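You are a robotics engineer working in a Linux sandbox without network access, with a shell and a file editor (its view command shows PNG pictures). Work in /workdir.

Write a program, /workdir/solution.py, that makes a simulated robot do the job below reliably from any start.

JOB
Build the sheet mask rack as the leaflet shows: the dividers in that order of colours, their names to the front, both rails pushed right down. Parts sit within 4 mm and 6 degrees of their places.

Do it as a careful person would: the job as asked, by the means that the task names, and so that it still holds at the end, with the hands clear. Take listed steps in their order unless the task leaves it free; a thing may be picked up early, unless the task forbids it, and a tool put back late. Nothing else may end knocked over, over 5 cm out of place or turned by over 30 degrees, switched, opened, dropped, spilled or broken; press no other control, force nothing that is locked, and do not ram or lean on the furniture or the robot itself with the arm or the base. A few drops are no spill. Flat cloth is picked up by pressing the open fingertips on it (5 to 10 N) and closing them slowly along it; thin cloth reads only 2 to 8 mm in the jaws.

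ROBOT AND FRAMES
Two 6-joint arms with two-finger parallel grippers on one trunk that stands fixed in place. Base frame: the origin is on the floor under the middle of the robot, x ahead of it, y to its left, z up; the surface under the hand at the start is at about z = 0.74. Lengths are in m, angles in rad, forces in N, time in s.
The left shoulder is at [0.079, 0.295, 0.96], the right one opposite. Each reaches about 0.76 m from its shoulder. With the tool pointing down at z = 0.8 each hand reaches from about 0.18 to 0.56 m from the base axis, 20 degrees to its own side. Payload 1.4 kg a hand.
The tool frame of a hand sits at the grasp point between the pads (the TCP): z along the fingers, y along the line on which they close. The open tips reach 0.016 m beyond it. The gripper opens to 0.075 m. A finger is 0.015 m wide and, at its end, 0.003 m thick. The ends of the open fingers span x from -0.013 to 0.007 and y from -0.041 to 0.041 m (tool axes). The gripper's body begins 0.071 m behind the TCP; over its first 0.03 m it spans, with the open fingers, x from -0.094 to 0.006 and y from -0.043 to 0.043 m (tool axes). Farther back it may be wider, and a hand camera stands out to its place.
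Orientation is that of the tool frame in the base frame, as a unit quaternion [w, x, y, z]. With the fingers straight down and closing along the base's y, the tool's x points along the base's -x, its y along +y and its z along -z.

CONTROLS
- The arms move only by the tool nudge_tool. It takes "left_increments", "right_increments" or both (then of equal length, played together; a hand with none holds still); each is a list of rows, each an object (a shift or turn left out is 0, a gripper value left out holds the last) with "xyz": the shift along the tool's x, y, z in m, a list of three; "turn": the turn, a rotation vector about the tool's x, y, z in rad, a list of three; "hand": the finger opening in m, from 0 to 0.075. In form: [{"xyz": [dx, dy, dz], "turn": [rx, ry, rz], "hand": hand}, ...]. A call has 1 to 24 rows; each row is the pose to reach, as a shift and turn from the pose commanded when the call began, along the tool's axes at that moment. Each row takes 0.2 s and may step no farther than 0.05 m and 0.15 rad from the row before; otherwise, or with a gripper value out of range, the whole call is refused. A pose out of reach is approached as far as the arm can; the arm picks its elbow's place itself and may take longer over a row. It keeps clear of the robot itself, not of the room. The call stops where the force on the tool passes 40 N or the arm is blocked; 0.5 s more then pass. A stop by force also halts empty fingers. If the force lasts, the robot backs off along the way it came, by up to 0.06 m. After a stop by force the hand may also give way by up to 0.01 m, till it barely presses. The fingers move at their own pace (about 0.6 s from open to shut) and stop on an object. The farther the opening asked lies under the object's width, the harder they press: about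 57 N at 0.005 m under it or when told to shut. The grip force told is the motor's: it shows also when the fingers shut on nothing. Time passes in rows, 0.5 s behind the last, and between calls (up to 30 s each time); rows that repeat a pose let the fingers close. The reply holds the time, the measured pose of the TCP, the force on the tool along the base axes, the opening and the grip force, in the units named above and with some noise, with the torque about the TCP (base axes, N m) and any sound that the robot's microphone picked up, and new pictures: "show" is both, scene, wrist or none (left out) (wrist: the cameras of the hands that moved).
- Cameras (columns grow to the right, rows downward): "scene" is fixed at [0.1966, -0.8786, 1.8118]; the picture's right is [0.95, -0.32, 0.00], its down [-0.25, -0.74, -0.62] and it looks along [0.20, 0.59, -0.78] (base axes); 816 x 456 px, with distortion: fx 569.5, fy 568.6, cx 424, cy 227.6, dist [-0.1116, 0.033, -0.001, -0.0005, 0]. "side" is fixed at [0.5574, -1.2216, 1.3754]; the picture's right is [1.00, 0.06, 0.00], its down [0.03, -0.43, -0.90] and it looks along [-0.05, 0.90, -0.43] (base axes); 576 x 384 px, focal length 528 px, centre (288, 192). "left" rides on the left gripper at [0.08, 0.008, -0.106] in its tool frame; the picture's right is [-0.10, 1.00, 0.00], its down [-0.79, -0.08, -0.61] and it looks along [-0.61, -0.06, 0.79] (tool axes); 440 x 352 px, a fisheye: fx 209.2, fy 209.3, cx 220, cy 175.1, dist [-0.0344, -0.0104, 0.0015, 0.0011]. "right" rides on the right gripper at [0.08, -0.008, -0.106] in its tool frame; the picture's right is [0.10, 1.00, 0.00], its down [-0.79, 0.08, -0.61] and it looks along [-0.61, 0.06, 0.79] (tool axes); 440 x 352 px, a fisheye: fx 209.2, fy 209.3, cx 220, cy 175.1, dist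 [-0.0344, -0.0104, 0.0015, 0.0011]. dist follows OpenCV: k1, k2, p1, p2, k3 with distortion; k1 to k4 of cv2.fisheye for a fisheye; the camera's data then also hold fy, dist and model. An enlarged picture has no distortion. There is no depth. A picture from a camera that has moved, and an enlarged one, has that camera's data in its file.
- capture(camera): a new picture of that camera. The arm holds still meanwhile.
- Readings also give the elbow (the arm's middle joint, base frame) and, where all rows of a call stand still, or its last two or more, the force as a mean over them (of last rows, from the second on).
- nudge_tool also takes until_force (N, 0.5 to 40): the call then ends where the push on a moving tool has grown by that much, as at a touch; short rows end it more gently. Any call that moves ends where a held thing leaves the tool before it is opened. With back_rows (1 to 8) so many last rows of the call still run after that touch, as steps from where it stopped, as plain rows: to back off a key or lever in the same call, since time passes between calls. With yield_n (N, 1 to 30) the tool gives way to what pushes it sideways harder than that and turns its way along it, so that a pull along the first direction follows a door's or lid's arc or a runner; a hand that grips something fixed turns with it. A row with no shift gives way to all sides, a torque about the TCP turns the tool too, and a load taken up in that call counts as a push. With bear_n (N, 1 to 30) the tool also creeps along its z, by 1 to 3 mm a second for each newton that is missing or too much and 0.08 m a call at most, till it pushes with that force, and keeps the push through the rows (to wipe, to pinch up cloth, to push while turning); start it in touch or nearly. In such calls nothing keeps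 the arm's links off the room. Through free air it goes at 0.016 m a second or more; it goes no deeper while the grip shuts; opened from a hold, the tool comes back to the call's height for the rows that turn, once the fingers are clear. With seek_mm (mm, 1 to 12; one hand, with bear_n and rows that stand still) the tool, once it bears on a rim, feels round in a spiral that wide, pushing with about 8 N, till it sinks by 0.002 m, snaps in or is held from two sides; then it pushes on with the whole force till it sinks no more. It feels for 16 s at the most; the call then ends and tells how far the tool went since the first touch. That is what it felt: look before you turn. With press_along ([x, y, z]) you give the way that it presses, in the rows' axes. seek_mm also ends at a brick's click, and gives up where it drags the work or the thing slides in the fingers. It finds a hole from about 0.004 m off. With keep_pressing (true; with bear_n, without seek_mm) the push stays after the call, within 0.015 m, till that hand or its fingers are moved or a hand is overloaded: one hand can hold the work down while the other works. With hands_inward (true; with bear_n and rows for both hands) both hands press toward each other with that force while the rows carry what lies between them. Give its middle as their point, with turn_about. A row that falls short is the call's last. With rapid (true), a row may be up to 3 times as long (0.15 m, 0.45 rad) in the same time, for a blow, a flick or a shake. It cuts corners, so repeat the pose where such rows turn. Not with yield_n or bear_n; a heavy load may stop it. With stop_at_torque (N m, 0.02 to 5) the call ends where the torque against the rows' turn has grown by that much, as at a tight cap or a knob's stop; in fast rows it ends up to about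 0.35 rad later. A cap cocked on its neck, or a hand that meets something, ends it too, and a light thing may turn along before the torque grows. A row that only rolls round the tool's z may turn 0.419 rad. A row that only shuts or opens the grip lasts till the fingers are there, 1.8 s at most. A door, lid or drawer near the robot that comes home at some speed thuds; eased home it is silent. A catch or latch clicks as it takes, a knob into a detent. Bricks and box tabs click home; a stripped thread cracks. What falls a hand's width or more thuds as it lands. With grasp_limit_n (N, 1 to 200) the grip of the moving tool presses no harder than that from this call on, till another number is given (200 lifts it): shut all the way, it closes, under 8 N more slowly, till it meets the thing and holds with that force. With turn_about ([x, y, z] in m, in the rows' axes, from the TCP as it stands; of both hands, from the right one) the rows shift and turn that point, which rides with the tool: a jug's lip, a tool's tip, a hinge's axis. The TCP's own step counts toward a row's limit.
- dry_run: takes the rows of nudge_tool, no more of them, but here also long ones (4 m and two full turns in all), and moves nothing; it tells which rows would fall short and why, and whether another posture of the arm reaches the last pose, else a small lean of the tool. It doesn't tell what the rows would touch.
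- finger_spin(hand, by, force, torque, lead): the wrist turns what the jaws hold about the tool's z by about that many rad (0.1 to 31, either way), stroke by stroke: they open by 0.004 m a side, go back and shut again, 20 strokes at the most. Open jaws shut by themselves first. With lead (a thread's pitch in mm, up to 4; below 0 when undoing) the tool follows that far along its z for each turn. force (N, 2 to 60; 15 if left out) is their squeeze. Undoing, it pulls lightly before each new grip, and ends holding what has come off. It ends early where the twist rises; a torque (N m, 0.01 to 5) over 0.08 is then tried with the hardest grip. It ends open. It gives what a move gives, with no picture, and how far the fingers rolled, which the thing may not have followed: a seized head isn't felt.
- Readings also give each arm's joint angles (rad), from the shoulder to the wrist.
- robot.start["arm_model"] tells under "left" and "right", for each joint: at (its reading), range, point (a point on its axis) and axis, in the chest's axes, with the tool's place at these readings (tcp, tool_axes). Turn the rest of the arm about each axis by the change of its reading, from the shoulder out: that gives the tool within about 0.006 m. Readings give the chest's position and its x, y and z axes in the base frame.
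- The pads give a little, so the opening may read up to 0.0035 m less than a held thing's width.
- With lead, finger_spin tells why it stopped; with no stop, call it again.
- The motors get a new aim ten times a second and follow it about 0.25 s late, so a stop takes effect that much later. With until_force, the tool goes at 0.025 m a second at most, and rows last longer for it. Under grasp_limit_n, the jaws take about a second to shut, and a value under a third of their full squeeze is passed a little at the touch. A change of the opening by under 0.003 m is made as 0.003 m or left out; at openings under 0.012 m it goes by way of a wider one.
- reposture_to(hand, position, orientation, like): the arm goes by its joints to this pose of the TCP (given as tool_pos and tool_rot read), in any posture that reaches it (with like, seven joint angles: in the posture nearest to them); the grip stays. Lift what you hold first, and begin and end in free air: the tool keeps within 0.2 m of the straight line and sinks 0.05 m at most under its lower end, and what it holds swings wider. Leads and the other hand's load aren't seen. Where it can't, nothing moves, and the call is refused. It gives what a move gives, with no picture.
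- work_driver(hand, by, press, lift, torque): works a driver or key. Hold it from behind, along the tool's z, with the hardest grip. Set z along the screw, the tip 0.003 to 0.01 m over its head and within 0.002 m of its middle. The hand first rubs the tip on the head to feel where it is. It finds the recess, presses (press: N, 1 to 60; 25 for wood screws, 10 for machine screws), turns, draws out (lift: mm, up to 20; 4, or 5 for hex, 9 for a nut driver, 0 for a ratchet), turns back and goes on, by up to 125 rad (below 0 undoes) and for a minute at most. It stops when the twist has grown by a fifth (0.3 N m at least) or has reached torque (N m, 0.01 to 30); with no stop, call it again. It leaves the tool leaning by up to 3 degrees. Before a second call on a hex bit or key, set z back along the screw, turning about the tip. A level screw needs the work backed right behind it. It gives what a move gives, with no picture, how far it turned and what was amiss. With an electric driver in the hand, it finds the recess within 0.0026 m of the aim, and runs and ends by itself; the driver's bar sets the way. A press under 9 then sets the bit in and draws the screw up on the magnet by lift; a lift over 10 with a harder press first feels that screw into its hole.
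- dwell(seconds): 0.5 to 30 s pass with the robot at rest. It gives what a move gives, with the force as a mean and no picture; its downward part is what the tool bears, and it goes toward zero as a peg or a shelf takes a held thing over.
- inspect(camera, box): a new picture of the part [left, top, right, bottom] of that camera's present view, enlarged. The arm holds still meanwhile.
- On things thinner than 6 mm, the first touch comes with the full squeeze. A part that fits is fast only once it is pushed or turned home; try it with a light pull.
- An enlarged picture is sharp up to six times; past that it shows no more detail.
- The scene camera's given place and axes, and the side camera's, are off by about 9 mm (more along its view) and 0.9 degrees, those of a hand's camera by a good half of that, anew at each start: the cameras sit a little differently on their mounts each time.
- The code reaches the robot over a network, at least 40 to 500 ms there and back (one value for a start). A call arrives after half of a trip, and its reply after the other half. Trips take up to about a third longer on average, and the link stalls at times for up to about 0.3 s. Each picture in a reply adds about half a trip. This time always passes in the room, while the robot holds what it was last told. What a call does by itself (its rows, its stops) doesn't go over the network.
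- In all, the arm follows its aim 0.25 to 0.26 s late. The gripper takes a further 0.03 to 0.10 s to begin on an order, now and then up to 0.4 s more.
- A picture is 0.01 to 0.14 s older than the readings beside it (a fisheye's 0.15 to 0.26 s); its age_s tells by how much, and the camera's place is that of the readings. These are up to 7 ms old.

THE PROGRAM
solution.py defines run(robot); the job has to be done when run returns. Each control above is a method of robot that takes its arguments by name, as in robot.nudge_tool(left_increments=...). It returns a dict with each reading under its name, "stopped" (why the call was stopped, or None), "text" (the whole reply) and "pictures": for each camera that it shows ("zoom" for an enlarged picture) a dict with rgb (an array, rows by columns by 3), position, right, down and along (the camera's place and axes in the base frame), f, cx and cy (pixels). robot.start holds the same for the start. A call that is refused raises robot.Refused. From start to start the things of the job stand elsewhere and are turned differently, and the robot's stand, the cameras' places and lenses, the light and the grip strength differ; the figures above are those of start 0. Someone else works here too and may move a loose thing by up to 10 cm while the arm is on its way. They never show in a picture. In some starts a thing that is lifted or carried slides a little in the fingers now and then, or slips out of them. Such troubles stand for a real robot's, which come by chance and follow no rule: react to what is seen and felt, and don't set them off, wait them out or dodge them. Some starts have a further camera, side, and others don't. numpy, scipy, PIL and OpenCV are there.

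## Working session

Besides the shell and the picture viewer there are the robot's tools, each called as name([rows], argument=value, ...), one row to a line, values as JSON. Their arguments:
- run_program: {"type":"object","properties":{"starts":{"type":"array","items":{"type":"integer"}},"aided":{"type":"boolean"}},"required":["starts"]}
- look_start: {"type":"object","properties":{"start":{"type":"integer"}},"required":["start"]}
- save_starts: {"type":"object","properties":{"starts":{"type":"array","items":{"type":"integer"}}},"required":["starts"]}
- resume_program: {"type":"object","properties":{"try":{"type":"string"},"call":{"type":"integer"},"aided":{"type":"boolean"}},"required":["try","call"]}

Start 0 reads:
t: 0.0
left_tool_pos: [0.3361, 0.2081, 0.9639]
left_tool_rot: [0.002, 0.001, 1.0, -0.003]
left_force: [-0.6, 0.8, 0.0]
left_wrist_torque: [-0.01, 0.02, -0.03]
left_grip_width: 0.075
left_finger_force: 0.1
left_joint angles: [0.278, 0.229, 0.0, 1.634, 1.274, 1.566, 0.276]
left_elbow: [0.137, 0.278, 1.217]
right_tool_pos: [0.2725, -0.4499, 0.9634]
right_tool_rot: [-0.001, 0.002, 1.0, -0.005]
right_force: [-0.8, -0.3, 0.0]
right_wrist_torque: [-0.02, 0.0, -0.01]
right_grip_width: 0.075
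right_finger_force: 0.0
right_joint angles: [-0.524, 0.094, 0.0, 1.794, 1.25, 1.58, -0.52]
right_elbow: [0.0991, -0.3219, 1.2229]
chest position: [-0.0001, 0.0001, 0.96]
chest axes: [[1.0, -0.0004, 0.0], [0.0004, 1.0, 0.0], [0.0, 0.0, 1.0]]
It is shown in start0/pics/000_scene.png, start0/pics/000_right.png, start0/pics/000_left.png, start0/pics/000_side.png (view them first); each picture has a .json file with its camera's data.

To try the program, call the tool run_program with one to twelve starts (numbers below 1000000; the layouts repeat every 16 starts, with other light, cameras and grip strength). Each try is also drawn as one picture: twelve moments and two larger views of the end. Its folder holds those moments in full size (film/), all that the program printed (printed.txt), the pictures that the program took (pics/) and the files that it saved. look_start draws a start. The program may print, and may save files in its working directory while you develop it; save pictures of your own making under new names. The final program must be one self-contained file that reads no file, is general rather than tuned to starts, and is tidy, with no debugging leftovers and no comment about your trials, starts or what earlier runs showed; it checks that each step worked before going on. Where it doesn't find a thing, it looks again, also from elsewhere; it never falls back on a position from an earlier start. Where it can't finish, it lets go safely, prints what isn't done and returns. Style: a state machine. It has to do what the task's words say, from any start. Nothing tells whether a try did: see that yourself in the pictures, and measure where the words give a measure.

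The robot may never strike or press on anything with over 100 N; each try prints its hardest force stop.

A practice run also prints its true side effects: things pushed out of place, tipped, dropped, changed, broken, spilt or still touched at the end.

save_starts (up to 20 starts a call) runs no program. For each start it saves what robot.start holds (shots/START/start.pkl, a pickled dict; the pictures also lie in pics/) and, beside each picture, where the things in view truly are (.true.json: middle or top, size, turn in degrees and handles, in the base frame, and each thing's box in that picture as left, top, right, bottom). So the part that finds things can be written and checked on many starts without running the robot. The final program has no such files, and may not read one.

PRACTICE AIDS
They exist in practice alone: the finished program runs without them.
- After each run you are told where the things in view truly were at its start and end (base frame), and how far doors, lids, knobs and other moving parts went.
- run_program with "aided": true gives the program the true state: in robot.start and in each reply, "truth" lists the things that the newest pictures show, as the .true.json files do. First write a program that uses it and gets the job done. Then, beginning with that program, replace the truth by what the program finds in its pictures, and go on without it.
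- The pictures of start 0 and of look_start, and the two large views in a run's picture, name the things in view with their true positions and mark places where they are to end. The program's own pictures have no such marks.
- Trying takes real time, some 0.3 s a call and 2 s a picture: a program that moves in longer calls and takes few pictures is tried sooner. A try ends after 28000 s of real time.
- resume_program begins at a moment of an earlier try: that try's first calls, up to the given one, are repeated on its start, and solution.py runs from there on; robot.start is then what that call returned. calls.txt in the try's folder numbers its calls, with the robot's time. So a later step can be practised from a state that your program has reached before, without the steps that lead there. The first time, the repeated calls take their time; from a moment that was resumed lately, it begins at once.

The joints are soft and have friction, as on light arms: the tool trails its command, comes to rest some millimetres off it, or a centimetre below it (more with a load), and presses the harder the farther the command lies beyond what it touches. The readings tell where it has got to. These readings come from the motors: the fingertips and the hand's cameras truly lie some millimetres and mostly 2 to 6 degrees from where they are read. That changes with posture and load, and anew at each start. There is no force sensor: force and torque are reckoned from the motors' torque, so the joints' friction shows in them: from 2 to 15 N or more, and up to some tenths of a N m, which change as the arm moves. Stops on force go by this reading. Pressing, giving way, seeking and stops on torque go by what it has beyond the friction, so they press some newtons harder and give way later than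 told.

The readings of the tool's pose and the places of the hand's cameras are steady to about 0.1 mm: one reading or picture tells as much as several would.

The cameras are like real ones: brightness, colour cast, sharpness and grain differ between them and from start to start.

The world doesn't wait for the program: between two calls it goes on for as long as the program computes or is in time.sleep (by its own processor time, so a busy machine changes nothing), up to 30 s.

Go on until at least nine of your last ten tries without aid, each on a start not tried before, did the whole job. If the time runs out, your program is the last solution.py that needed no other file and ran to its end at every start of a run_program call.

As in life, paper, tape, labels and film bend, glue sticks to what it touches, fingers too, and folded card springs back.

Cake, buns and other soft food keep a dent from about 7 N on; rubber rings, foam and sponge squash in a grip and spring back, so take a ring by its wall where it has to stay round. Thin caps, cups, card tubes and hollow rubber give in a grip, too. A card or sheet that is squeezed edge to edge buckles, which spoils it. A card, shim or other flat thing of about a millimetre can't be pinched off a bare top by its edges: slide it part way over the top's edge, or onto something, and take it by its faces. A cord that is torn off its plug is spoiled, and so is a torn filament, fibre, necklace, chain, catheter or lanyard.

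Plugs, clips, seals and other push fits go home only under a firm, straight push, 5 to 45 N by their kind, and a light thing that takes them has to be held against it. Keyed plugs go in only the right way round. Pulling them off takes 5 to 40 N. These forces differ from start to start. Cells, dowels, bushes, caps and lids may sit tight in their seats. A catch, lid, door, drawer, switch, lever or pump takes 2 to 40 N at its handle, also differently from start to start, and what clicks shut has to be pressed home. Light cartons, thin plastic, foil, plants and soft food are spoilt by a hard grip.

```bash
cd /workdir; ls -laR . | head -60; for f in start0/pics/*.json; do echo $f; cat $f; echo; done; nproc; free -g; python3 -c "import cv2,scipy,numpy,sys;print(cv2.__version__,scipy.__version__,numpy.__version__,sys.version)"; pip list 2>/dev/null
```

```text
.:
total 16
drwxr-xr-x  4 agent agent 4096 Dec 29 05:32 .
drwxr-xr-x 22 root  root  4096 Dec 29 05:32 ..
drwxr-xr-x  2 agent agent 4096 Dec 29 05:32 pics
drwxr-xr-x  3 agent agent 4096 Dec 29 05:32 start0

./pics:
total 8
drwxr-xr-x 2 agent agent 4096 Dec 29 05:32 .
drwxr-xr-x 4 agent agent 4096 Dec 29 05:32 ..

./start0:
total 12
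drwxr-xr-x 3 agent agent 4096 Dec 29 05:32 .
drwxr-xr-x 4 agent agent 4096 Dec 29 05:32 ..
drwxr-xr-x 2 agent agent 4096 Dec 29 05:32 pics

./start0/pics:
total 1240
drwxr-xr-x 2 agent agent   4096 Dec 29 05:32 .
drwxr-xr-x 3 agent agent   4096 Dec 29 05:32 ..
-rw-r--r-- 1 agent agent    273 Jan  1  1970 000_left.json
-rw-r--r-- 1 agent agent 242213 Jan  1  1970 000_left.png
-rw-r--r-- 1 agent agent    277 Jan  1  1970 000_right.json
-rw-r--r-- 1 agent agent 217571 Jan  1  1970 000_right.png
-rw-r--r-- 1 agent agent    275 Jan  1  1970 000_scene.json
-rw-r--r-- 1 agent agent 486311 Jan  1  1970 000_scene.png
-rw-r--r-- 1 agent agent    196 Jan  1  1970 000_side.json
-rw-r--r-- 1 agent agent 290326 Jan  1  1970 000_side.png
start0/pics/000_left.json
{"position": [0.256, 0.2166, 1.0694], "right": [0.0997, 0.995, -0.006], "down": [0.7845, -0.0749, 0.6156], "along": [0.612, -0.0661, -0.7881], "f": 209.2, "cx": 220.0, "cy": 175.1, "fy": 209.3, "dist": [-0.0344, -0.0104, 0.0015, 0.0011], "model": "fisheye", "age_s": 0.245}
start0/pics/000_right.json
{"position": [0.1929, -0.4559, 1.0703], "right": [-0.0945, 0.9955, -0.0106], "down": [0.7881, 0.0813, 0.6102], "along": [0.6083, 0.0493, -0.7922], "f": 209.2, "cx": 220.0, "cy": 175.1, "fy": 209.3, "dist": [-0.0344, -0.0104, 0.0015, 0.0011], "model": "fisheye", "age_s": 0.182}
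start0/pics/000_scene.json
{"position": [0.1966, -0.8786, 1.8118], "right": [0.9469, -0.3216, 0.0], "down": [-0.2516, -0.7407, -0.6229], "along": [0.2003, 0.5898, -0.7823], "f": 569.5, "cx": 424.0, "cy": 227.6, "fy": 568.6, "dist": [-0.1116, 0.033, -0.001, -0.0005, 0], "model": "radial", "age_s": 0.1}
start0/pics/000_side.json
{"position": [0.5574, -1.2216, 1.3754], "right": [0.9982, 0.0602, 0.0], "down": [0.0261, -0.433, -0.901], "along": [-0.0542, 0.8994, -0.4338], "f": 527.5, "cx": 288.0, "cy": 192.0, "age_s": 0.119}
2
               total        used        free      shared  buff/cache   available
Mem:               3           0           3           0           0           3
Swap:              0           0           0
4.12.0 1.16.1 2.3.5 3.13.15 (main, Aug  5 2026, 12:25:43) [GCC 15.3.0]
```

View /workdir/start0/pics/000_scene.png

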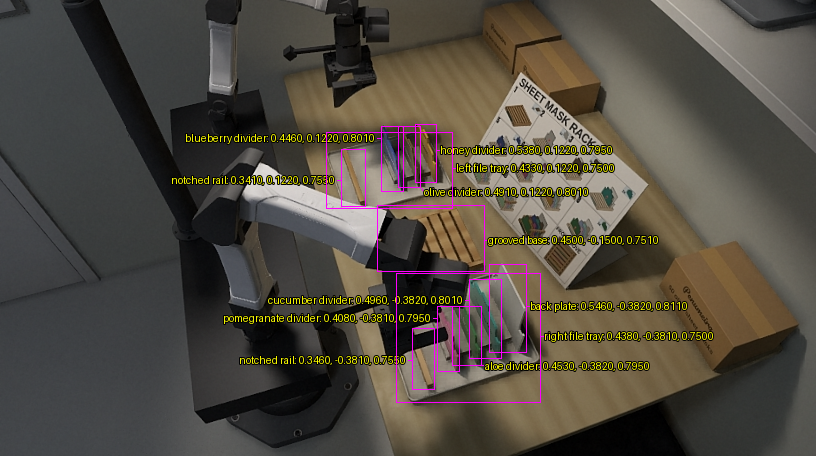

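View /workdir/start0/pics/000_right.png

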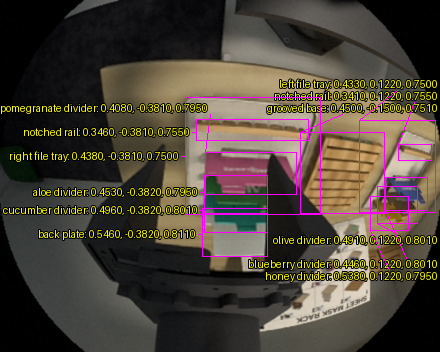

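View /workdir/start0/pics/000_left.png

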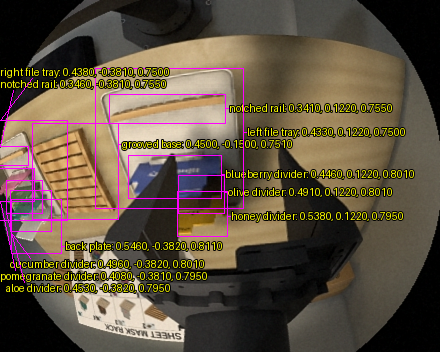

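View /workdir/start0/pics/000_side.png

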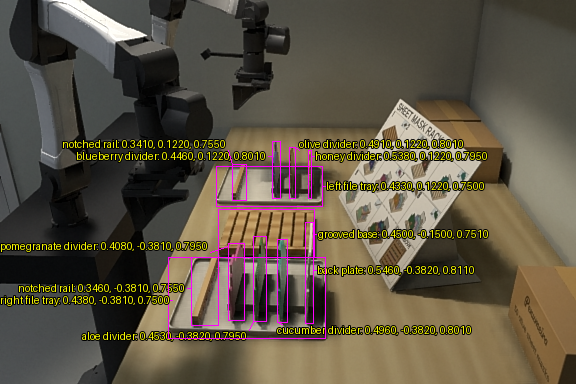

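save_starts(starts=[0,1,2,3,4,5,6,7,8,9,10,11,12,13,14,15])

```text
shots/0: start.pkl, pics/000_scene.true.json, pics/000_right.true.json, pics/000_left.true.json, pics/000_side.true.json
shots/1: start.pkl, pics/000_scene.true.json, pics/000_right.true.json, pics/000_left.true.json, pics/000_side.true.json
shots/2: start.pkl, pics/000_scene.true.json, pics/000_right.true.json, pics/000_left.true.json, pics/000_side.true.json
shots/3: start.pkl, pics/000_scene.true.json, pics/000_right.true.json, pics/000_left.true.json, pics/000_side.true.json
shots/4: start.pkl, pics/000_scene.true.json, pics/000_right.true.json, pics/000_left.true.json, pics/000_side.true.json
shots/5: start.pkl, pics/000_scene.true.json, pics/000_right.true.json, pics/000_left.true.json, pics/000_side.true.json
shots/6: start.pkl, pics/000_scene.true.json, pics/000_right.true.json, pics/000_left.true.json, pics/000_side.true.json
shots/7: start.pkl, pics/000_scene.true.json, pics/000_right.true.json, pics/000_left.true.json, pics/000_side.true.json
shots/8: start.pkl, pics/000_scene.true.json, pics/000_right.true.json, pics/000_left.true.json, pics/000_side.true.json
shots/9: start.pkl, pics/000_scene.true.json, pics/000_right.true.json, pics/000_left.true.json, pics/000_side.true.json
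shots/10: start.pkl, pics/000_scene.true.json, pics/000_right.true.json, pics/000_left.true.json, pics/000_side.true.json
shots/11: start.pkl, pics/000_scene.true.json, pics/000_right.true.json, pics/000_left.true.json, pics/000_side.true.json
shots/12: start.pkl, pics/000_scene.true.json, pics/000_right.true.json, pics/000_left.true.json, pics/000_side.true.json
shots/13: start.pkl, pics/000_scene.true.json, pics/000_right.true.json, pics/000_left.true.json, pics/000_side.true.json
shots/14: start.pkl, pics/000_scene.true.json, pics/000_right.true.json, pics/000_left.true.json, pics/000_side.true.json
shots/15: start.pkl, pics/000_scene.true.json, pics/000_right.true.json, pics/000_left.true.json, pics/000_side.true.json
```

```bash
cd /workdir; ls -R shots/0; cat shots/0/pics/000_scene.true.json; echo; python3 -c "
import pickle,numpy as np
np.set_printoptions(precision=4,suppress=True)
d=pickle.load(open('shots/0/start.pkl','rb'))
for k,v in d.items():
    if k=='pictures':
        for c,p in v.items():
            print(c,{a:(b.shape if a=='rgb' else b) for a,b in p.items()})
    else: print(k,':',v)
"
```

```text
shots/0:
pics
start.pkl

shots/0/pics:
000_left.json
000_left.png
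000_left.true.json
000_right.json
000_right.png
000_right.true.json
000_scene.json
000_scene.png
000_scene.true.json
000_side.json
000_side.png
000_side.true.json
{"time_s": 0.0, "things": [{"name": "grooved base", "centre": [0.45, -0.15, 0.751], "size": [0.18, 0.208, 0.023], "yaw": -90.0, "tilt": 0, "foot_top_z": [0.74, 0.763], "box": [377, 205, 484, 271]}, {"name": "back plate", "centre": [0.546, -0.382, 0.811], "size": [0.158, 0.004, 0.135], "yaw": -90.0, "tilt": 3, "foot_top_z": [0.744, 0.879], "box": [489, 264, 526, 352]}, {"name": "olive divider", "centre": [0.491, 0.122, 0.801], "size": [0.158, 0.004, 0.115], "yaw": -90.0, "tilt": 2, "foot_top_z": [0.744, 0.859], "box": [398, 126, 420, 187]}, {"name": "cucumber divider", "centre": [0.496, -0.382, 0.801], "size": [0.158, 0.004, 0.115], "yaw": -90.0, "tilt": 2, "foot_top_z": [0.744, 0.859], "box": [469, 279, 501, 358]}, {"name": "blueberry divider", "centre": [0.446, 0.122, 0.801], "size": [0.158, 0.004, 0.115], "yaw": -90.0, "tilt": 2, "foot_top_z": [0.744, 0.859], "box": [381, 126, 403, 191]}, {"name": "pomegranate divider", "centre": [0.408, -0.381, 0.795], "size": [0.158, 0.004, 0.103], "yaw": -90.0, "tilt": 0, "foot_top_z": [0.744, 0.847], "box": [437, 306, 459, 371]}, {"name": "honey divider", "centre": [0.538, 0.122, 0.795], "size": [0.158, 0.004, 0.103], "yaw": -90.0, "tilt": 0, "foot_top_z": [0.744, 0.847], "box": [415, 124, 436, 182]}, {"name": "aloe divider", "centre": [0.453, -0.382, 0.795], "size": [0.158, 0.004, 0.103], "yaw": -90.0, "tilt": 0, "foot_top_z": [0.744, 0.847], "box": [452, 306, 481, 365]}, {"name": "notched rail", "centre": [0.341, 0.122, 0.755], "size": [0.012, 0.194, 0.023], "yaw": 0.0, "tilt": 0, "foot_top_z": [0.744, 0.767], "box": [341, 149, 365, 206]}, {"name": "notched rail", "centre":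 [0.346, -0.381, 0.755], "size": [0.012, 0.194, 0.023], "yaw": 0.0, "tilt": 0, "foot_top_z": [0.744, 0.767], "box": [412, 328, 434, 389]}, {"name": "left file tray", "centre": [0.433, 0.122, 0.75], "size": [0.23, 0.28, 0.02], "yaw": -90.0, "tilt": 0, "foot_top_z": [0.74, 0.76], "box": [326, 132, 452, 208]}, {"name": "right file tray", "centre": [0.438, -0.381, 0.75], "size": [0.23, 0.28, 0.02], "yaw": -90.0, "tilt": 0, "foot_top_z": [0.74, 0.76], "box": [396, 273, 540, 402]}]}
stopped : None
text : t: 0.0
left_tool_pos: [0.3361, 0.2081, 0.9639]
left_tool_rot: [0.002, 0.001, 1.0, -0.003]
left_force: [-0.6, 0.8, 0.0]
left_wrist_torque: [-0.01, 0.02, -0.03]
left_grip_width: 0.075
left_finger_force: 0.1
left_joint angles: [0.278, 0.229, 0.0, 1.634, 1.274, 1.566, 0.276]
left_elbow: [0.137, 0.278, 1.217]
right_tool_pos: [0.2725, -0.4499, 0.9634]
right_tool_rot: [-0.001, 0.002, 1.0, -0.005]
right_force: [-0.8, -0.3, 0.0]
right_wrist_torque: [-0.02, 0.0, -0.01]
right_grip_width: 0.075
right_finger_force: 0.0
right_joint angles: [-0.524, 0.094, 0.0, 1.794, 1.25, 1.58, -0.52]
right_elbow: [0.0991, -0.3219, 1.2229]
chest position: [-0.0001, 0.0001, 0.96]
chest axes: [[1.0, -0.0004, 0.0], [0.0004, 1.0, 0.0], [0.0, 0.0, 1.0]]
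t : 0.0
left_tool_pos : [0.3361, 0.2081, 0.9639]
left_tool_rot : [0.002, 0.001, 1.0, -0.003]
left_force : [-0.6, 0.8, 0.0]
left_wrist_torque : [-0.01, 0.02, -0.03]
left_grip_width : 0.075
left_finger_force : 0.1
left_joint angles : [0.278, 0.229, 0.0, 1.634, 1.274, 1.566, 0.276]
left_elbow : [0.137, 0.278, 1.217]
right_tool_pos : [0.2725, -0.4499, 0.9634]
right_tool_rot : [-0.001, 0.002, 1.0, -0.005]
right_force : [-0.8, -0.3, 0.0]
right_wrist_torque : [-0.02, 0.0, -0.01]
right_grip_width : 0.075
right_finger_force : 0.0
right_joint angles : [-0.524, 0.094, 0.0, 1.794, 1.25, 1.58, -0.52]
right_elbow : [0.0991, -0.3219, 1.2229]
chest position : [-0.0001, 0.0001, 0.96]
chest axes : [[1.0, -0.0004, 0.0], [0.0004, 1.0, 0.0], [0.0, 0.0, 1.0]]
scene {'position': array([ 0.1966, -0.8786,  1.8118]), 'right': array([ 0.9469, -0.3216,  0.    ]), 'down': array([-0.2516, -0.7407, -0.6229]), 'along': array([ 0.2003,  0.5898, -0.7823]), 'f': 569.5, 'cx': 424.0, 'cy': 227.6, 'fy': 568.6, 'dist': array([-0.1116,  0.033 , -0.001 , -0.0005,  0.    ]), 'model': 'radial', 'age_s': 0.1, 'rgb': (456, 816, 3)}
right {'position': array([ 0.1929, -0.4559,  1.0703]), 'right': array([-0.0945,  0.9955, -0.0106]), 'down': array([0.7881, 0.0813, 0.6102]), 'along': array([ 0.6083,  0.0493, -0.7922]), 'f': 209.2, 'cx': 220.0, 'cy': 175.1, 'fy': 209.3, 'dist': array([-0.0344, -0.0104,  0.0015,  0.0011]), 'model': 'fisheye', 'age_s': 0.182, 'rgb': (352, 440, 3)}
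left {'position': array([0.256 , 0.2166, 1.0694]), 'right': array([ 0.0997,  0.995 , -0.006 ]), 'down': array([ 0.7845, -0.0749,  0.6156]), 'along': array([ 0.612 , -0.0661, -0.7881]), 'f': 209.2, 'cx': 220.0, 'cy': 175.1, 'fy': 209.3, 'dist': array([-0.0344, -0.0104,  0.0015,  0.0011]), 'model': 'fisheye', 'age_s': 0.245, 'rgb': (352, 440, 3)}
side {'position': array([ 0.5574, -1.2216,  1.3754]), 'right': array([0.9982, 0.0602, 0.    ]), 'down': array([ 0.0261, -0.433 , -0.901 ]), 'along': array([-0.0542,  0.8994, -0.4338]), 'f': 527.5, 'cx': 288.0, 'cy': 192.0, 'age_s': 0.119, 'rgb': (384, 576, 3)}
arm_model : {'left': {'at': [0.27716, 0.22846, 0.0, 1.63328, 1.27426, 1.56643, 0.27524], 'range': [[-2.58309, 3.01942], [-1.53589, 2.05949], [0.0, 0.0], [0.03491, 3.05433], [-1.53589, 1.53589], [0.03491, 3.10669], [-2.05949, 2.05949]], 'point': [[0.06, 0.3, -0.0409], [0.0792, 0.2945, 0.0], [0.0792, 0.2945, 0.0], [0.1367, 0.2782, 0.2571], [0.379, 0.2092, 0.2443], [0.4174, 0.1983, 0.1706], [0.3796, 0.2089, 0.135]], 'axis': [[0.0, 0.0, -1.0], [0.2736, 0.9618, 0.0], [0.0, 0.0, 0.0], [0.2736, 0.9618, 0.0], [0.2736, 0.9618, 0.0], [0.9618, -0.2736, 0.0057], [-0.0042, 0.0058, 1.0]], 'slides': [False, False, False, False, False, False, False], 'tcp': [0.3361, 0.2083, 0.0039], 'tool_axes': [[-1.0, 0.002, -0.0042], [0.002, 1.0, -0.0058], [0.0042, -0.0058, -1.0]]}, 'right': {'at': [-0.5236, 0.09355, 0.0, 1.79455, 1.24931, 1.58005, -0.52081], 'range': [[-2.58309, 3.01942], [-1.53589, 2.05949], [0.0, 0.0], [0.03491, 3.05433], [-1.53589, 1.53589], [0.03491, 3.10669], [-2.05949, 2.05949]], 'point': [[0.06, -0.3, -0.0409], [0.0773, -0.31, 0.0], [0.0773, -0.31, 0.0], [0.0987, -0.3223, 0.2628], [0.3165, -0.448, 0.2434], [0.3509, -0.4679, 0.1696], [0.3167, -0.4486, 0.1341]], 'axis': [[0.0, 0.0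, 1.0], [0.4999, 0.8661, 0.0], [0.0, 0.0, 0.0], [0.4999, 0.8661, 0.0], [0.4999, 0.8661, 0.0], [-0.8661, 0.4999, -0.0041], [-0.0011, -0.01, -1.0]], 'slides': [False, False, False, False, False, False, False], 'tcp': [0.2726, -0.4497, 0.0032], 'tool_axes': [[-1.0, 0.0028, 0.001], [0.0028, 0.9999, -0.01], [-0.0011, -0.01, -1.0]]}}
```

```bash
cd /workdir; mkdir -p v; cat > vz.py <<'E'
import sys,cv2,numpy as np
def up(p,out,s=2,box=None):
    im=cv2.imread(p)
    if box: im=im[box[1]:box[3],box[0]:box[2]]
    cv2.imwrite(out,cv2.resize(im,None,fx=s,fy=s,interpolation=cv2.INTER_CUBIC))
if __name__=='__main__':
    up(sys.argv[1],sys.argv[2],float(sys.argv[3]),[int(x) for x in sys.argv[4:8]] or None)
E
python3 vz.py shots/0/pics/000_scene.png v/a.png 4 300 50 680 420
python3 vz.py shots/0/pics/000_side.png v/b.png 4 150 80 520 360
python3 vz.py shots/0/pics/000_right.png v/c.png 3
python3 vz.py shots/0/pics/000_left.png v/d.png 3
python3 -c "
import json
for s in range(16):
    print(s)
    for t in json.load(open(f'shots/{s}/pics/000_scene.true.json'))['things']:
        print('  ',t['name'],t['centre'],t['size'],t['yaw'],t['tilt'],t['foot_top_z'],{k:v for k,v in t.items() if k not in ('name','centre','size','yaw','tilt','foot_top_z','box')})
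"
```

```text
0
   grooved base [0.45, -0.15, 0.751] [0.18, 0.208, 0.023] -90.0 0 [0.74, 0.763] {}
   back plate [0.546, -0.382, 0.811] [0.158, 0.004, 0.135] -90.0 3 [0.744, 0.879] {}
   olive divider [0.491, 0.122, 0.801] [0.158, 0.004, 0.115] -90.0 2 [0.744, 0.859] {}
   cucumber divider [0.496, -0.382, 0.801] [0.158, 0.004, 0.115] -90.0 2 [0.744, 0.859] {}
   blueberry divider [0.446, 0.122, 0.801] [0.158, 0.004, 0.115] -90.0 2 [0.744, 0.859] {}
   pomegranate divider [0.408, -0.381, 0.795] [0.158, 0.004, 0.103] -90.0 0 [0.744, 0.847] {}
   honey divider [0.538, 0.122, 0.795] [0.158, 0.004, 0.103] -90.0 0 [0.744, 0.847] {}
   aloe divider [0.453, -0.382, 0.795] [0.158, 0.004, 0.103] -90.0 0 [0.744, 0.847] {}
   notched rail [0.341, 0.122, 0.755] [0.012, 0.194, 0.023] 0.0 0 [0.744, 0.767] {}
   notched rail [0.346, -0.381, 0.755] [0.012, 0.194, 0.023] 0.0 0 [0.744, 0.767] {}
   left file tray [0.433, 0.122, 0.75] [0.23, 0.28, 0.02] -90.0 0 [0.74, 0.76] {}
   right file tray [0.438, -0.381, 0.75] [0.23, 0.28, 0.02] -90.0 0 [0.74, 0.76] {}
1
   grooved base [0.42, -0.173, 0.751] [0.18, 0.208, 0.023] -102.0 0 [0.74, 0.763] {}
   back plate [0.532, -0.45, 0.811] [0.158, 0.004, 0.135] -84.0 3 [0.744, 0.879] {}
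   olive divider [0.488, 0.136, 0.801] [0.158, 0.004, 0.115] -69.0 2 [0.744, 0.859] {}
   cucumber divider [0.481, -0.456, 0.801] [0.158, 0.004, 0.115] -84.0 2 [0.744, 0.859] {}
   blueberry divider [0.446, 0.12, 0.801] [0.158, 0.004, 0.115] -69.0 2 [0.744, 0.859] {}
   pomegranate divider [0.394, -0.466, 0.795] [0.158, 0.004, 0.103] -84.0 0 [0.744, 0.847] {}
   honey divider [0.532, 0.153, 0.795] [0.158, 0.004, 0.103] -69.0 0 [0.744, 0.847] {}
   aloe divider [0.439, -0.461, 0.795] [0.158, 0.004, 0.103] -84.0 0 [0.744, 0.847] {}
   notched rail [0.348, 0.082, 0.755] [0.012, 0.194, 0.023] 21.0 0 [0.744, 0.767] {}
   notched rail [0.333, -0.472, 0.755] [0.012, 0.194, 0.023] 6.0 0 [0.744, 0.767] {}
   right file tray [0.424, -0.462, 0.75] [0.23, 0.28, 0.02] -84.0 0 [0.74, 0.76] {}
2
   grooved base [0.473, -0.174, 0.751] [0.18, 0.208, 0.023] -91.0 0 [0.74, 0.763] {}
   back plate [0.587, -0.414, 0.811] [0.158, 0.004, 0.135] -83.0 3 [0.744, 0.879] {}
   olive divider [0.506, 0.09, 0.801] [0.158, 0.004, 0.115] -91.0 2 [0.744, 0.859] {}
   cucumber divider [0.536, -0.42, 0.801] [0.158, 0.004, 0.115] -83.0 2 [0.744, 0.859] {}
   blueberry divider [0.461, 0.091, 0.801] [0.158, 0.004, 0.115] -91.0 2 [0.744, 0.859] {}
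   pomegranate divider [0.449, -0.43, 0.795] [0.158, 0.004, 0.103] -83.0 0 [0.744, 0.847] {}
   honey divider [0.553, 0.089, 0.795] [0.158, 0.004, 0.103] -91.0 0 [0.744, 0.847] {}
   aloe divider [0.494, -0.425, 0.795] [0.158, 0.004, 0.103] -83.0 0 [0.744, 0.847] {}
   notched rail [0.356, 0.094, 0.755] [0.012, 0.194, 0.023] -1.0 0 [0.744, 0.767] {}
   notched rail [0.388, -0.438, 0.755] [0.012, 0.194, 0.023] 7.0 0 [0.744, 0.767] {}
   left file tray [0.448, 0.092, 0.75] [0.23, 0.28, 0.02] -91.0 0 [0.74, 0.76] {}
   right file tray [0.479, -0.427, 0.75] [0.23, 0.28, 0.02] -83.0 0 [0.74, 0.76] {}
3
   grooved base [0.425, -0.104, 0.751] [0.18, 0.208, 0.023] -92.0 0 [0.74, 0.763] {}
   back plate [0.542, -0.375, 0.811] [0.158, 0.004, 0.135] -100.0 3 [0.744, 0.879] {}
   olive divider [0.488, 0.223, 0.801] [0.158, 0.004, 0.115] -93.0 2 [0.744, 0.859] {}
   cucumber divider [0.492, -0.366, 0.801] [0.158, 0.004, 0.115] -100.0 2 [0.744, 0.859] {}
   blueberry divider [0.443, 0.225, 0.801] [0.158, 0.004, 0.115] -93.0 2 [0.744, 0.859] {}
   pomegranate divider [0.406, -0.35, 0.795] [0.158, 0.004, 0.103] -100.0 0 [0.744, 0.847] {}
   honey divider [0.536, 0.22, 0.795] [0.158, 0.004, 0.103] -93.0 0 [0.744, 0.847] {}
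   aloe divider [0.45, -0.358, 0.795] [0.158, 0.004, 0.103] -100.0 0 [0.744, 0.847] {}
   notched rail [0.339, 0.231, 0.755] [0.012, 0.194, 0.023] -3.0 0 [0.744, 0.767] {}
   notched rail [0.345, -0.339, 0.755] [0.012, 0.194, 0.023] -10.0 0 [0.744, 0.767] {}
   right file tray [0.435, -0.355, 0.75] [0.23, 0.28, 0.02] -100.0 0 [0.74, 0.76] {}
   left file tray [0.431, 0.226, 0.75] [0.23, 0.28, 0.02] -93.0 0 [0.74, 0.76] {}
4
   grooved base [0.464, -0.17, 0.751] [0.18, 0.208, 0.023] -96.0 0 [0.74, 0.763] {}
   back plate [0.586, -0.406, 0.811] [0.158, 0.004, 0.135] -86.0 3 [0.744, 0.879] {}
   olive divider [0.516, 0.159, 0.801] [0.158, 0.004, 0.115] -88.0 2 [0.744, 0.859] {}
   cucumber divider [0.535, -0.409, 0.801] [0.158, 0.004, 0.115] -86.0 2 [0.744, 0.859] {}
   blueberry divider [0.471, 0.157, 0.801] [0.158, 0.004, 0.115] -88.0 2 [0.744, 0.859] {}
   pomegranate divider [0.448, -0.415, 0.795] [0.158, 0.004, 0.103] -86.0 0 [0.744, 0.847] {}
   honey divider [0.564, 0.16, 0.795] [0.158, 0.004, 0.103] -88.0 0 [0.744, 0.847] {}
   aloe divider [0.493, -0.412, 0.795] [0.158, 0.004, 0.103] -86.0 0 [0.744, 0.847] {}
   notched rail [0.367, 0.154, 0.755] [0.012, 0.194, 0.023] 2.0 0 [0.744, 0.767] {}
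   notched rail [0.386, -0.42, 0.755] [0.012, 0.194, 0.023] 4.0 0 [0.744, 0.767] {}
   right file tray [0.478, -0.413, 0.75] [0.23, 0.28, 0.02] -86.0 0 [0.74, 0.76] {}
5
   grooved base [0.436, -0.168, 0.751] [0.18, 0.208, 0.023] -89.0 0 [0.74, 0.763] {}
   back plate [0.496, -0.439, 0.811] [0.158, 0.004, 0.135] -93.0 3 [0.744, 0.879] {}
   olive divider [0.427, 0.213, 0.801] [0.158, 0.004, 0.115] -95.0 2 [0.744, 0.859] {}
   cucumber divider [0.446, -0.437, 0.801] [0.158, 0.004, 0.115] -93.0 2 [0.744, 0.859] {}
   blueberry divider [0.383, 0.217, 0.801] [0.158, 0.004, 0.115] -95.0 2 [0.744, 0.859] {}
   pomegranate divider [0.358, -0.433, 0.795] [0.158, 0.004, 0.103] -93.0 0 [0.744, 0.847] {}
   honey divider [0.475, 0.209, 0.795] [0.158, 0.004, 0.103] -95.0 0 [0.744, 0.847] {}
   aloe divider [0.403, -0.435, 0.795] [0.158, 0.004, 0.103] -93.0 0 [0.744, 0.847] {}
   notched rail [0.278, 0.226, 0.755] [0.012, 0.194, 0.023] -5.0 0 [0.744, 0.767] {}
   notched rail [0.296, -0.43, 0.755] [0.012, 0.194, 0.023] -3.0 0 [0.744, 0.767] {}
   left file tray [0.37, 0.218, 0.75] [0.23, 0.28, 0.02] -95.0 0 [0.74, 0.76] {}
   right file tray [0.388, -0.434, 0.75] [0.23, 0.28, 0.02] -93.0 0 [0.74, 0.76] {}
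6
   grooved base [0.499, -0.116, 0.751] [0.18, 0.208, 0.023] -89.0 0 [0.74, 0.763] {}
   back plate [0.582, -0.396, 0.811] [0.158, 0.004, 0.135] -100.0 3 [0.744, 0.879] {}
   olive divider [0.534, 0.156, 0.801] [0.158, 0.004, 0.115] -101.0 2 [0.744, 0.859] {}
   cucumber divider [0.532, -0.387, 0.801] [0.158, 0.004, 0.115] -100.0 2 [0.744, 0.859] {}
   blueberry divider [0.49, 0.165, 0.801] [0.158, 0.004, 0.115] -101.0 2 [0.744, 0.859] {}
   pomegranate divider [0.446, -0.372, 0.795] [0.158, 0.004, 0.103] -100.0 0 [0.744, 0.847] {}
   honey divider [0.58, 0.147, 0.795] [0.158, 0.004, 0.103] -101.0 0 [0.744, 0.847] {}
   aloe divider [0.49, -0.38, 0.795] [0.158, 0.004, 0.103] -100.0 0 [0.744, 0.847] {}
   notched rail [0.387, 0.185, 0.755] [0.012, 0.194, 0.023] -11.0 0 [0.744, 0.767] {}
   notched rail [0.384, -0.362, 0.755] [0.012, 0.194, 0.023] -10.0 0 [0.744, 0.767] {}
   right file tray [0.475, -0.377, 0.75] [0.23, 0.28, 0.02] -100.0 0 [0.74, 0.76] {}
   left file tray [0.477, 0.167, 0.75] [0.23, 0.28, 0.02] -101.0 0 [0.74, 0.76] {}
7
   grooved base [0.493, -0.158, 0.751] [0.18, 0.208, 0.023] -91.0 0 [0.74, 0.763] {}
   back plate [0.589, -0.417, 0.811] [0.158, 0.004, 0.135] -75.0 3 [0.744, 0.879] {}
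   olive divider [0.522, 0.094, 0.801] [0.158, 0.004, 0.115] -99.0 2 [0.744, 0.859] {}
   cucumber divider [0.54, -0.429, 0.801] [0.158, 0.004, 0.115] -75.0 2 [0.744, 0.859] {}
   blueberry divider [0.478, 0.101, 0.801] [0.158, 0.004, 0.115] -99.0 2 [0.744, 0.859] {}
   pomegranate divider [0.455, -0.451, 0.795] [0.158, 0.004, 0.103] -75.0 0 [0.744, 0.847] {}
   honey divider [0.569, 0.087, 0.795] [0.158, 0.004, 0.103] -99.0 0 [0.744, 0.847] {}
   aloe divider [0.498, -0.44, 0.795] [0.158, 0.004, 0.103] -75.0 0 [0.744, 0.847] {}
   notched rail [0.374, 0.116, 0.755] [0.012, 0.194, 0.023] -9.0 0 [0.744, 0.767] {}
   notched rail [0.395, -0.467, 0.755] [0.012, 0.194, 0.023] 15.0 0 [0.744, 0.767] {}
   left file tray [0.465, 0.103, 0.75] [0.23, 0.28, 0.02] -99.0 0 [0.74, 0.76] {}
   right file tray [0.484, -0.444, 0.75] [0.23, 0.28, 0.02] -75.0 0 [0.74, 0.76] {}
8
   grooved base [0.504, -0.107, 0.751] [0.18, 0.208, 0.023] -90.0 0 [0.74, 0.763] {}
   back plate [0.564, -0.347, 0.811] [0.158, 0.004, 0.135] -94.0 3 [0.744, 0.879] {}
   olive divider [0.525, 0.227, 0.801] [0.158, 0.004, 0.115] -78.0 2 [0.744, 0.859] {}
   cucumber divider [0.514, -0.344, 0.801] [0.158, 0.004, 0.115] -94.0 2 [0.744, 0.859] {}
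   blueberry divider [0.481, 0.217, 0.801] [0.158, 0.004, 0.115] -78.0 2 [0.744, 0.859] {}
   pomegranate divider [0.426, -0.338, 0.795] [0.158, 0.004, 0.103] -94.0 0 [0.744, 0.847] {}
   honey divider [0.571, 0.236, 0.795] [0.158, 0.004, 0.103] -78.0 0 [0.744, 0.847] {}
   aloe divider [0.471, -0.341, 0.795] [0.158, 0.004, 0.103] -94.0 0 [0.744, 0.847] {}
   notched rail [0.378, 0.196, 0.755] [0.012, 0.194, 0.023] 12.0 0 [0.744, 0.767] {}
   notched rail [0.364, -0.334, 0.755] [0.012, 0.194, 0.023] -4.0 0 [0.744, 0.767] {}
   left file tray [0.468, 0.215, 0.75] [0.23, 0.28, 0.02] -78.0 0 [0.74, 0.76] {}
   right file tray [0.456, -0.34, 0.75] [0.23, 0.28, 0.02] -94.0 0 [0.74, 0.76] {}
9
   grooved base [0.464, -0.137, 0.751] [0.18, 0.208, 0.023] -87.0 0 [0.74, 0.763] {}
   back plate [0.577, -0.409, 0.811] [0.158, 0.004, 0.135] -90.0 3 [0.744, 0.879] {}
   olive divider [0.535, 0.17, 0.801] [0.158, 0.004, 0.115] -83.0 2 [0.744, 0.859] {}
   cucumber divider [0.527, -0.409, 0.801] [0.158, 0.004, 0.115] -90.0 2 [0.744, 0.859] {}
   blueberry divider [0.49, 0.164, 0.801] [0.158, 0.004, 0.115] -83.0 2 [0.744, 0.859] {}
   pomegranate divider [0.439, -0.409, 0.795] [0.158, 0.004, 0.103] -90.0 0 [0.744, 0.847] {}
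   honey divider [0.582, 0.176, 0.795] [0.158, 0.004, 0.103] -83.0 0 [0.744, 0.847] {}
   aloe divider [0.484, -0.409, 0.795] [0.158, 0.004, 0.103] -90.0 0 [0.744, 0.847] {}
   notched rail [0.386, 0.15, 0.755] [0.012, 0.194, 0.023] 7.0 0 [0.744, 0.767] {}
   notched rail [0.377, -0.408, 0.755] [0.012, 0.194, 0.023] 0.0 0 [0.744, 0.767] {}
   right file tray [0.469, -0.409, 0.75] [0.23, 0.28, 0.02] -90.0 0 [0.74, 0.76] {}
   left file tray [0.478, 0.162, 0.75] [0.23, 0.28, 0.02] -83.0 0 [0.74, 0.76] {}
10
   grooved base [0.431, -0.175, 0.751] [0.18, 0.208, 0.023] -93.0 0 [0.74, 0.763] {}
   back plate [0.537, -0.47, 0.811] [0.158, 0.004, 0.135] -100.0 3 [0.744, 0.879] {}
   olive divider [0.474, 0.194, 0.801] [0.158, 0.004, 0.115] -83.0 2 [0.744, 0.859] {}
   cucumber divider [0.487, -0.461, 0.801] [0.158, 0.004, 0.115] -100.0 2 [0.744, 0.859] {}
   blueberry divider [0.429, 0.189, 0.801] [0.158, 0.004, 0.115] -83.0 2 [0.744, 0.859] {}
   pomegranate divider [0.401, -0.446, 0.795] [0.158, 0.004, 0.103] -100.0 0 [0.744, 0.847] {}
   honey divider [0.521, 0.2, 0.795] [0.158, 0.004, 0.103] -83.0 0 [0.744, 0.847] {}
   aloe divider [0.445, -0.454, 0.795] [0.158, 0.004, 0.103] -100.0 0 [0.744, 0.847] {}
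   notched rail [0.325, 0.176, 0.755] [0.012, 0.194, 0.023] 7.0 0 [0.744, 0.767] {}
   notched rail [0.34, -0.435, 0.755] [0.012, 0.194, 0.023] -10.0 0 [0.744, 0.767] {}
   right file tray [0.43, -0.451, 0.75] [0.23, 0.28, 0.02] -100.0 0 [0.74, 0.76] {}
   left file tray [0.416, 0.187, 0.75] [0.23, 0.28, 0.02] -83.0 0 [0.74, 0.76] {}
11
   grooved base [0.435, -0.164, 0.751] [0.18, 0.208, 0.023] -92.0 0 [0.74, 0.763] {}
   back plate [0.539, -0.393, 0.811] [0.158, 0.004, 0.135] -86.0 3 [0.744, 0.879] {}
   olive divider [0.476, 0.178, 0.801] [0.158, 0.004, 0.115] -80.0 2 [0.744, 0.859] {}
   cucumber divider [0.488, -0.396, 0.801] [0.158, 0.004, 0.115] -86.0 2 [0.744, 0.859] {}
   blueberry divider [0.432, 0.17, 0.801] [0.158, 0.004, 0.115] -80.0 2 [0.744, 0.859] {}
   pomegranate divider [0.401, -0.402, 0.795] [0.158, 0.004, 0.103] -86.0 0 [0.744, 0.847] {}
   honey divider [0.523, 0.187, 0.795] [0.158, 0.004, 0.103] -80.0 0 [0.744, 0.847] {}
   aloe divider [0.446, -0.399, 0.795] [0.158, 0.004, 0.103] -86.0 0 [0.744, 0.847] {}
   notched rail [0.329, 0.152, 0.755] [0.012, 0.194, 0.023] 10.0 0 [0.744, 0.767] {}
   notched rail [0.339, -0.406, 0.755] [0.012, 0.194, 0.023] 4.0 0 [0.744, 0.767] {}
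   left file tray [0.419, 0.168, 0.75] [0.23, 0.28, 0.02] -80.0 0 [0.74, 0.76] {}
   right file tray [0.431, -0.4, 0.75] [0.23, 0.28, 0.02] -86.0 0 [0.74, 0.76] {}
12
   grooved base [0.483, -0.173, 0.751] [0.18, 0.208, 0.023] -82.0 0 [0.74, 0.763] {}
   back plate [0.587, -0.437, 0.811] [0.158, 0.004, 0.135] -88.0 3 [0.744, 0.879] {}
   olive divider [0.51, 0.11, 0.801] [0.158, 0.004, 0.115] -87.0 2 [0.744, 0.859] {}
   cucumber divider [0.536, -0.438, 0.801] [0.158, 0.004, 0.115] -88.0 2 [0.744, 0.859] {}
   blueberry divider [0.465, 0.108, 0.801] [0.158, 0.004, 0.115] -87.0 2 [0.744, 0.859] {}
   pomegranate divider [0.449, -0.441, 0.795] [0.158, 0.004, 0.103] -88.0 0 [0.744, 0.847] {}
   honey divider [0.557, 0.112, 0.795] [0.158, 0.004, 0.103] -87.0 0 [0.744, 0.847] {}
   aloe divider [0.494, -0.44, 0.795] [0.158, 0.004, 0.103] -88.0 0 [0.744, 0.847] {}
   notched rail [0.361, 0.103, 0.755] [0.012, 0.194, 0.023] 3.0 0 [0.744, 0.767] {}
   notched rail [0.387, -0.444, 0.755] [0.012, 0.194, 0.023] 2.0 0 [0.744, 0.767] {}
   right file tray [0.479, -0.44, 0.75] [0.23, 0.28, 0.02] -88.0 0 [0.74, 0.76] {}
13
   grooved base [0.344, -0.16, 0.751] [0.18, 0.208, 0.023] -86.0 0 [0.74, 0.763] {}
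   back plate [0.445, -0.418, 0.811] [0.158, 0.004, 0.135] -97.0 3 [0.744, 0.879] {}
   olive divider [0.39, 0.177, 0.801] [0.158, 0.004, 0.115] -92.0 2 [0.744, 0.859] {}
   cucumber divider [0.395, -0.412, 0.801] [0.158, 0.004, 0.115] -97.0 2 [0.744, 0.859] {}
   blueberry divider [0.345, 0.179, 0.801] [0.158, 0.004, 0.115] -92.0 2 [0.744, 0.859] {}
   pomegranate divider [0.308, -0.401, 0.795] [0.158, 0.004, 0.103] -97.0 0 [0.744, 0.847] {}
   honey divider [0.438, 0.175, 0.795] [0.158, 0.004, 0.103] -92.0 0 [0.744, 0.847] {}
   aloe divider [0.352, -0.407, 0.795] [0.158, 0.004, 0.103] -97.0 0 [0.744, 0.847] {}
   notched rail [0.241, 0.183, 0.755] [0.012, 0.194, 0.023] -2.0 0 [0.744, 0.767] {}
   notched rail [0.246, -0.394, 0.755] [0.012, 0.194, 0.023] -7.0 0 [0.744, 0.767] {}
   left file tray [0.333, 0.179, 0.75] [0.23, 0.28, 0.02] -92.0 0 [0.74, 0.76] {}
   right file tray [0.337, -0.405, 0.75] [0.23, 0.28, 0.02] -97.0 0 [0.74, 0.76] {}
   rack leaflet [0.629, -0.163, 0.873] [0.42, 0.193, 0.265] -97.0 0 [0.74, 1.005] {}
14
   grooved base [0.488, -0.116, 0.751] [0.18, 0.208, 0.023] -97.0 0 [0.74, 0.763] {}
   back plate [0.584, -0.378, 0.811] [0.158, 0.004, 0.135] -85.0 3 [0.744, 0.879] {}
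   olive divider [0.534, 0.131, 0.801] [0.158, 0.004, 0.115] -93.0 2 [0.744, 0.859] {}
   cucumber divider [0.534, -0.383, 0.801] [0.158, 0.004, 0.115] -85.0 2 [0.744, 0.859] {}
   blueberry divider [0.489, 0.134, 0.801] [0.158, 0.004, 0.115] -93.0 2 [0.744, 0.859] {}
   pomegranate divider [0.446, -0.391, 0.795] [0.158, 0.004, 0.103] -85.0 0 [0.744, 0.847] {}
   honey divider [0.581, 0.129, 0.795] [0.158, 0.004, 0.103] -93.0 0 [0.744, 0.847] {}
   aloe divider [0.491, -0.387, 0.795] [0.158, 0.004, 0.103] -85.0 0 [0.744, 0.847] {}
   notched rail [0.384, 0.14, 0.755] [0.012, 0.194, 0.023] -3.0 0 [0.744, 0.767] {}
   notched rail [0.385, -0.397, 0.755] [0.012, 0.194, 0.023] 5.0 0 [0.744, 0.767] {}
   left file tray [0.476, 0.134, 0.75] [0.23, 0.28, 0.02] -93.0 0 [0.74, 0.76] {}
   right file tray [0.476, -0.388, 0.75] [0.23, 0.28, 0.02] -85.0 0 [0.74, 0.76] {}
15
   grooved base [0.477, -0.165, 0.751] [0.18, 0.208, 0.023] -98.0 0 [0.74, 0.763] {}
   back plate [0.582, -0.406, 0.811] [0.158, 0.004, 0.135] -92.0 3 [0.744, 0.879] {}
   olive divider [0.522, 0.133, 0.801] [0.158, 0.004, 0.115] -87.0 2 [0.744, 0.859] {}
   cucumber divider [0.531, -0.405, 0.801] [0.158, 0.004, 0.115] -92.0 2 [0.744, 0.859] {}
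   blueberry divider [0.477, 0.131, 0.801] [0.158, 0.004, 0.115] -87.0 2 [0.744, 0.859] {}
   pomegranate divider [0.443, -0.402, 0.795] [0.158, 0.004, 0.103] -92.0 0 [0.744, 0.847] {}
   honey divider [0.569, 0.136, 0.795] [0.158, 0.004, 0.103] -87.0 0 [0.744, 0.847] {}
   aloe divider [0.488, -0.403, 0.795] [0.158, 0.004, 0.103] -92.0 0 [0.744, 0.847] {}
   notched rail [0.373, 0.125, 0.755] [0.012, 0.194, 0.023] 3.0 0 [0.744, 0.767] {}
   notched rail [0.381, -0.401, 0.755] [0.012, 0.194, 0.023] -2.0 0 [0.744, 0.767] {}
   left file tray [0.464, 0.13, 0.75] [0.23, 0.28, 0.02] -87.0 0 [0.74, 0.76] {}
   right file tray [0.473, -0.403, 0.75] [0.23, 0.28, 0.02] -92.0 0 [0.74, 0.76] {}
```

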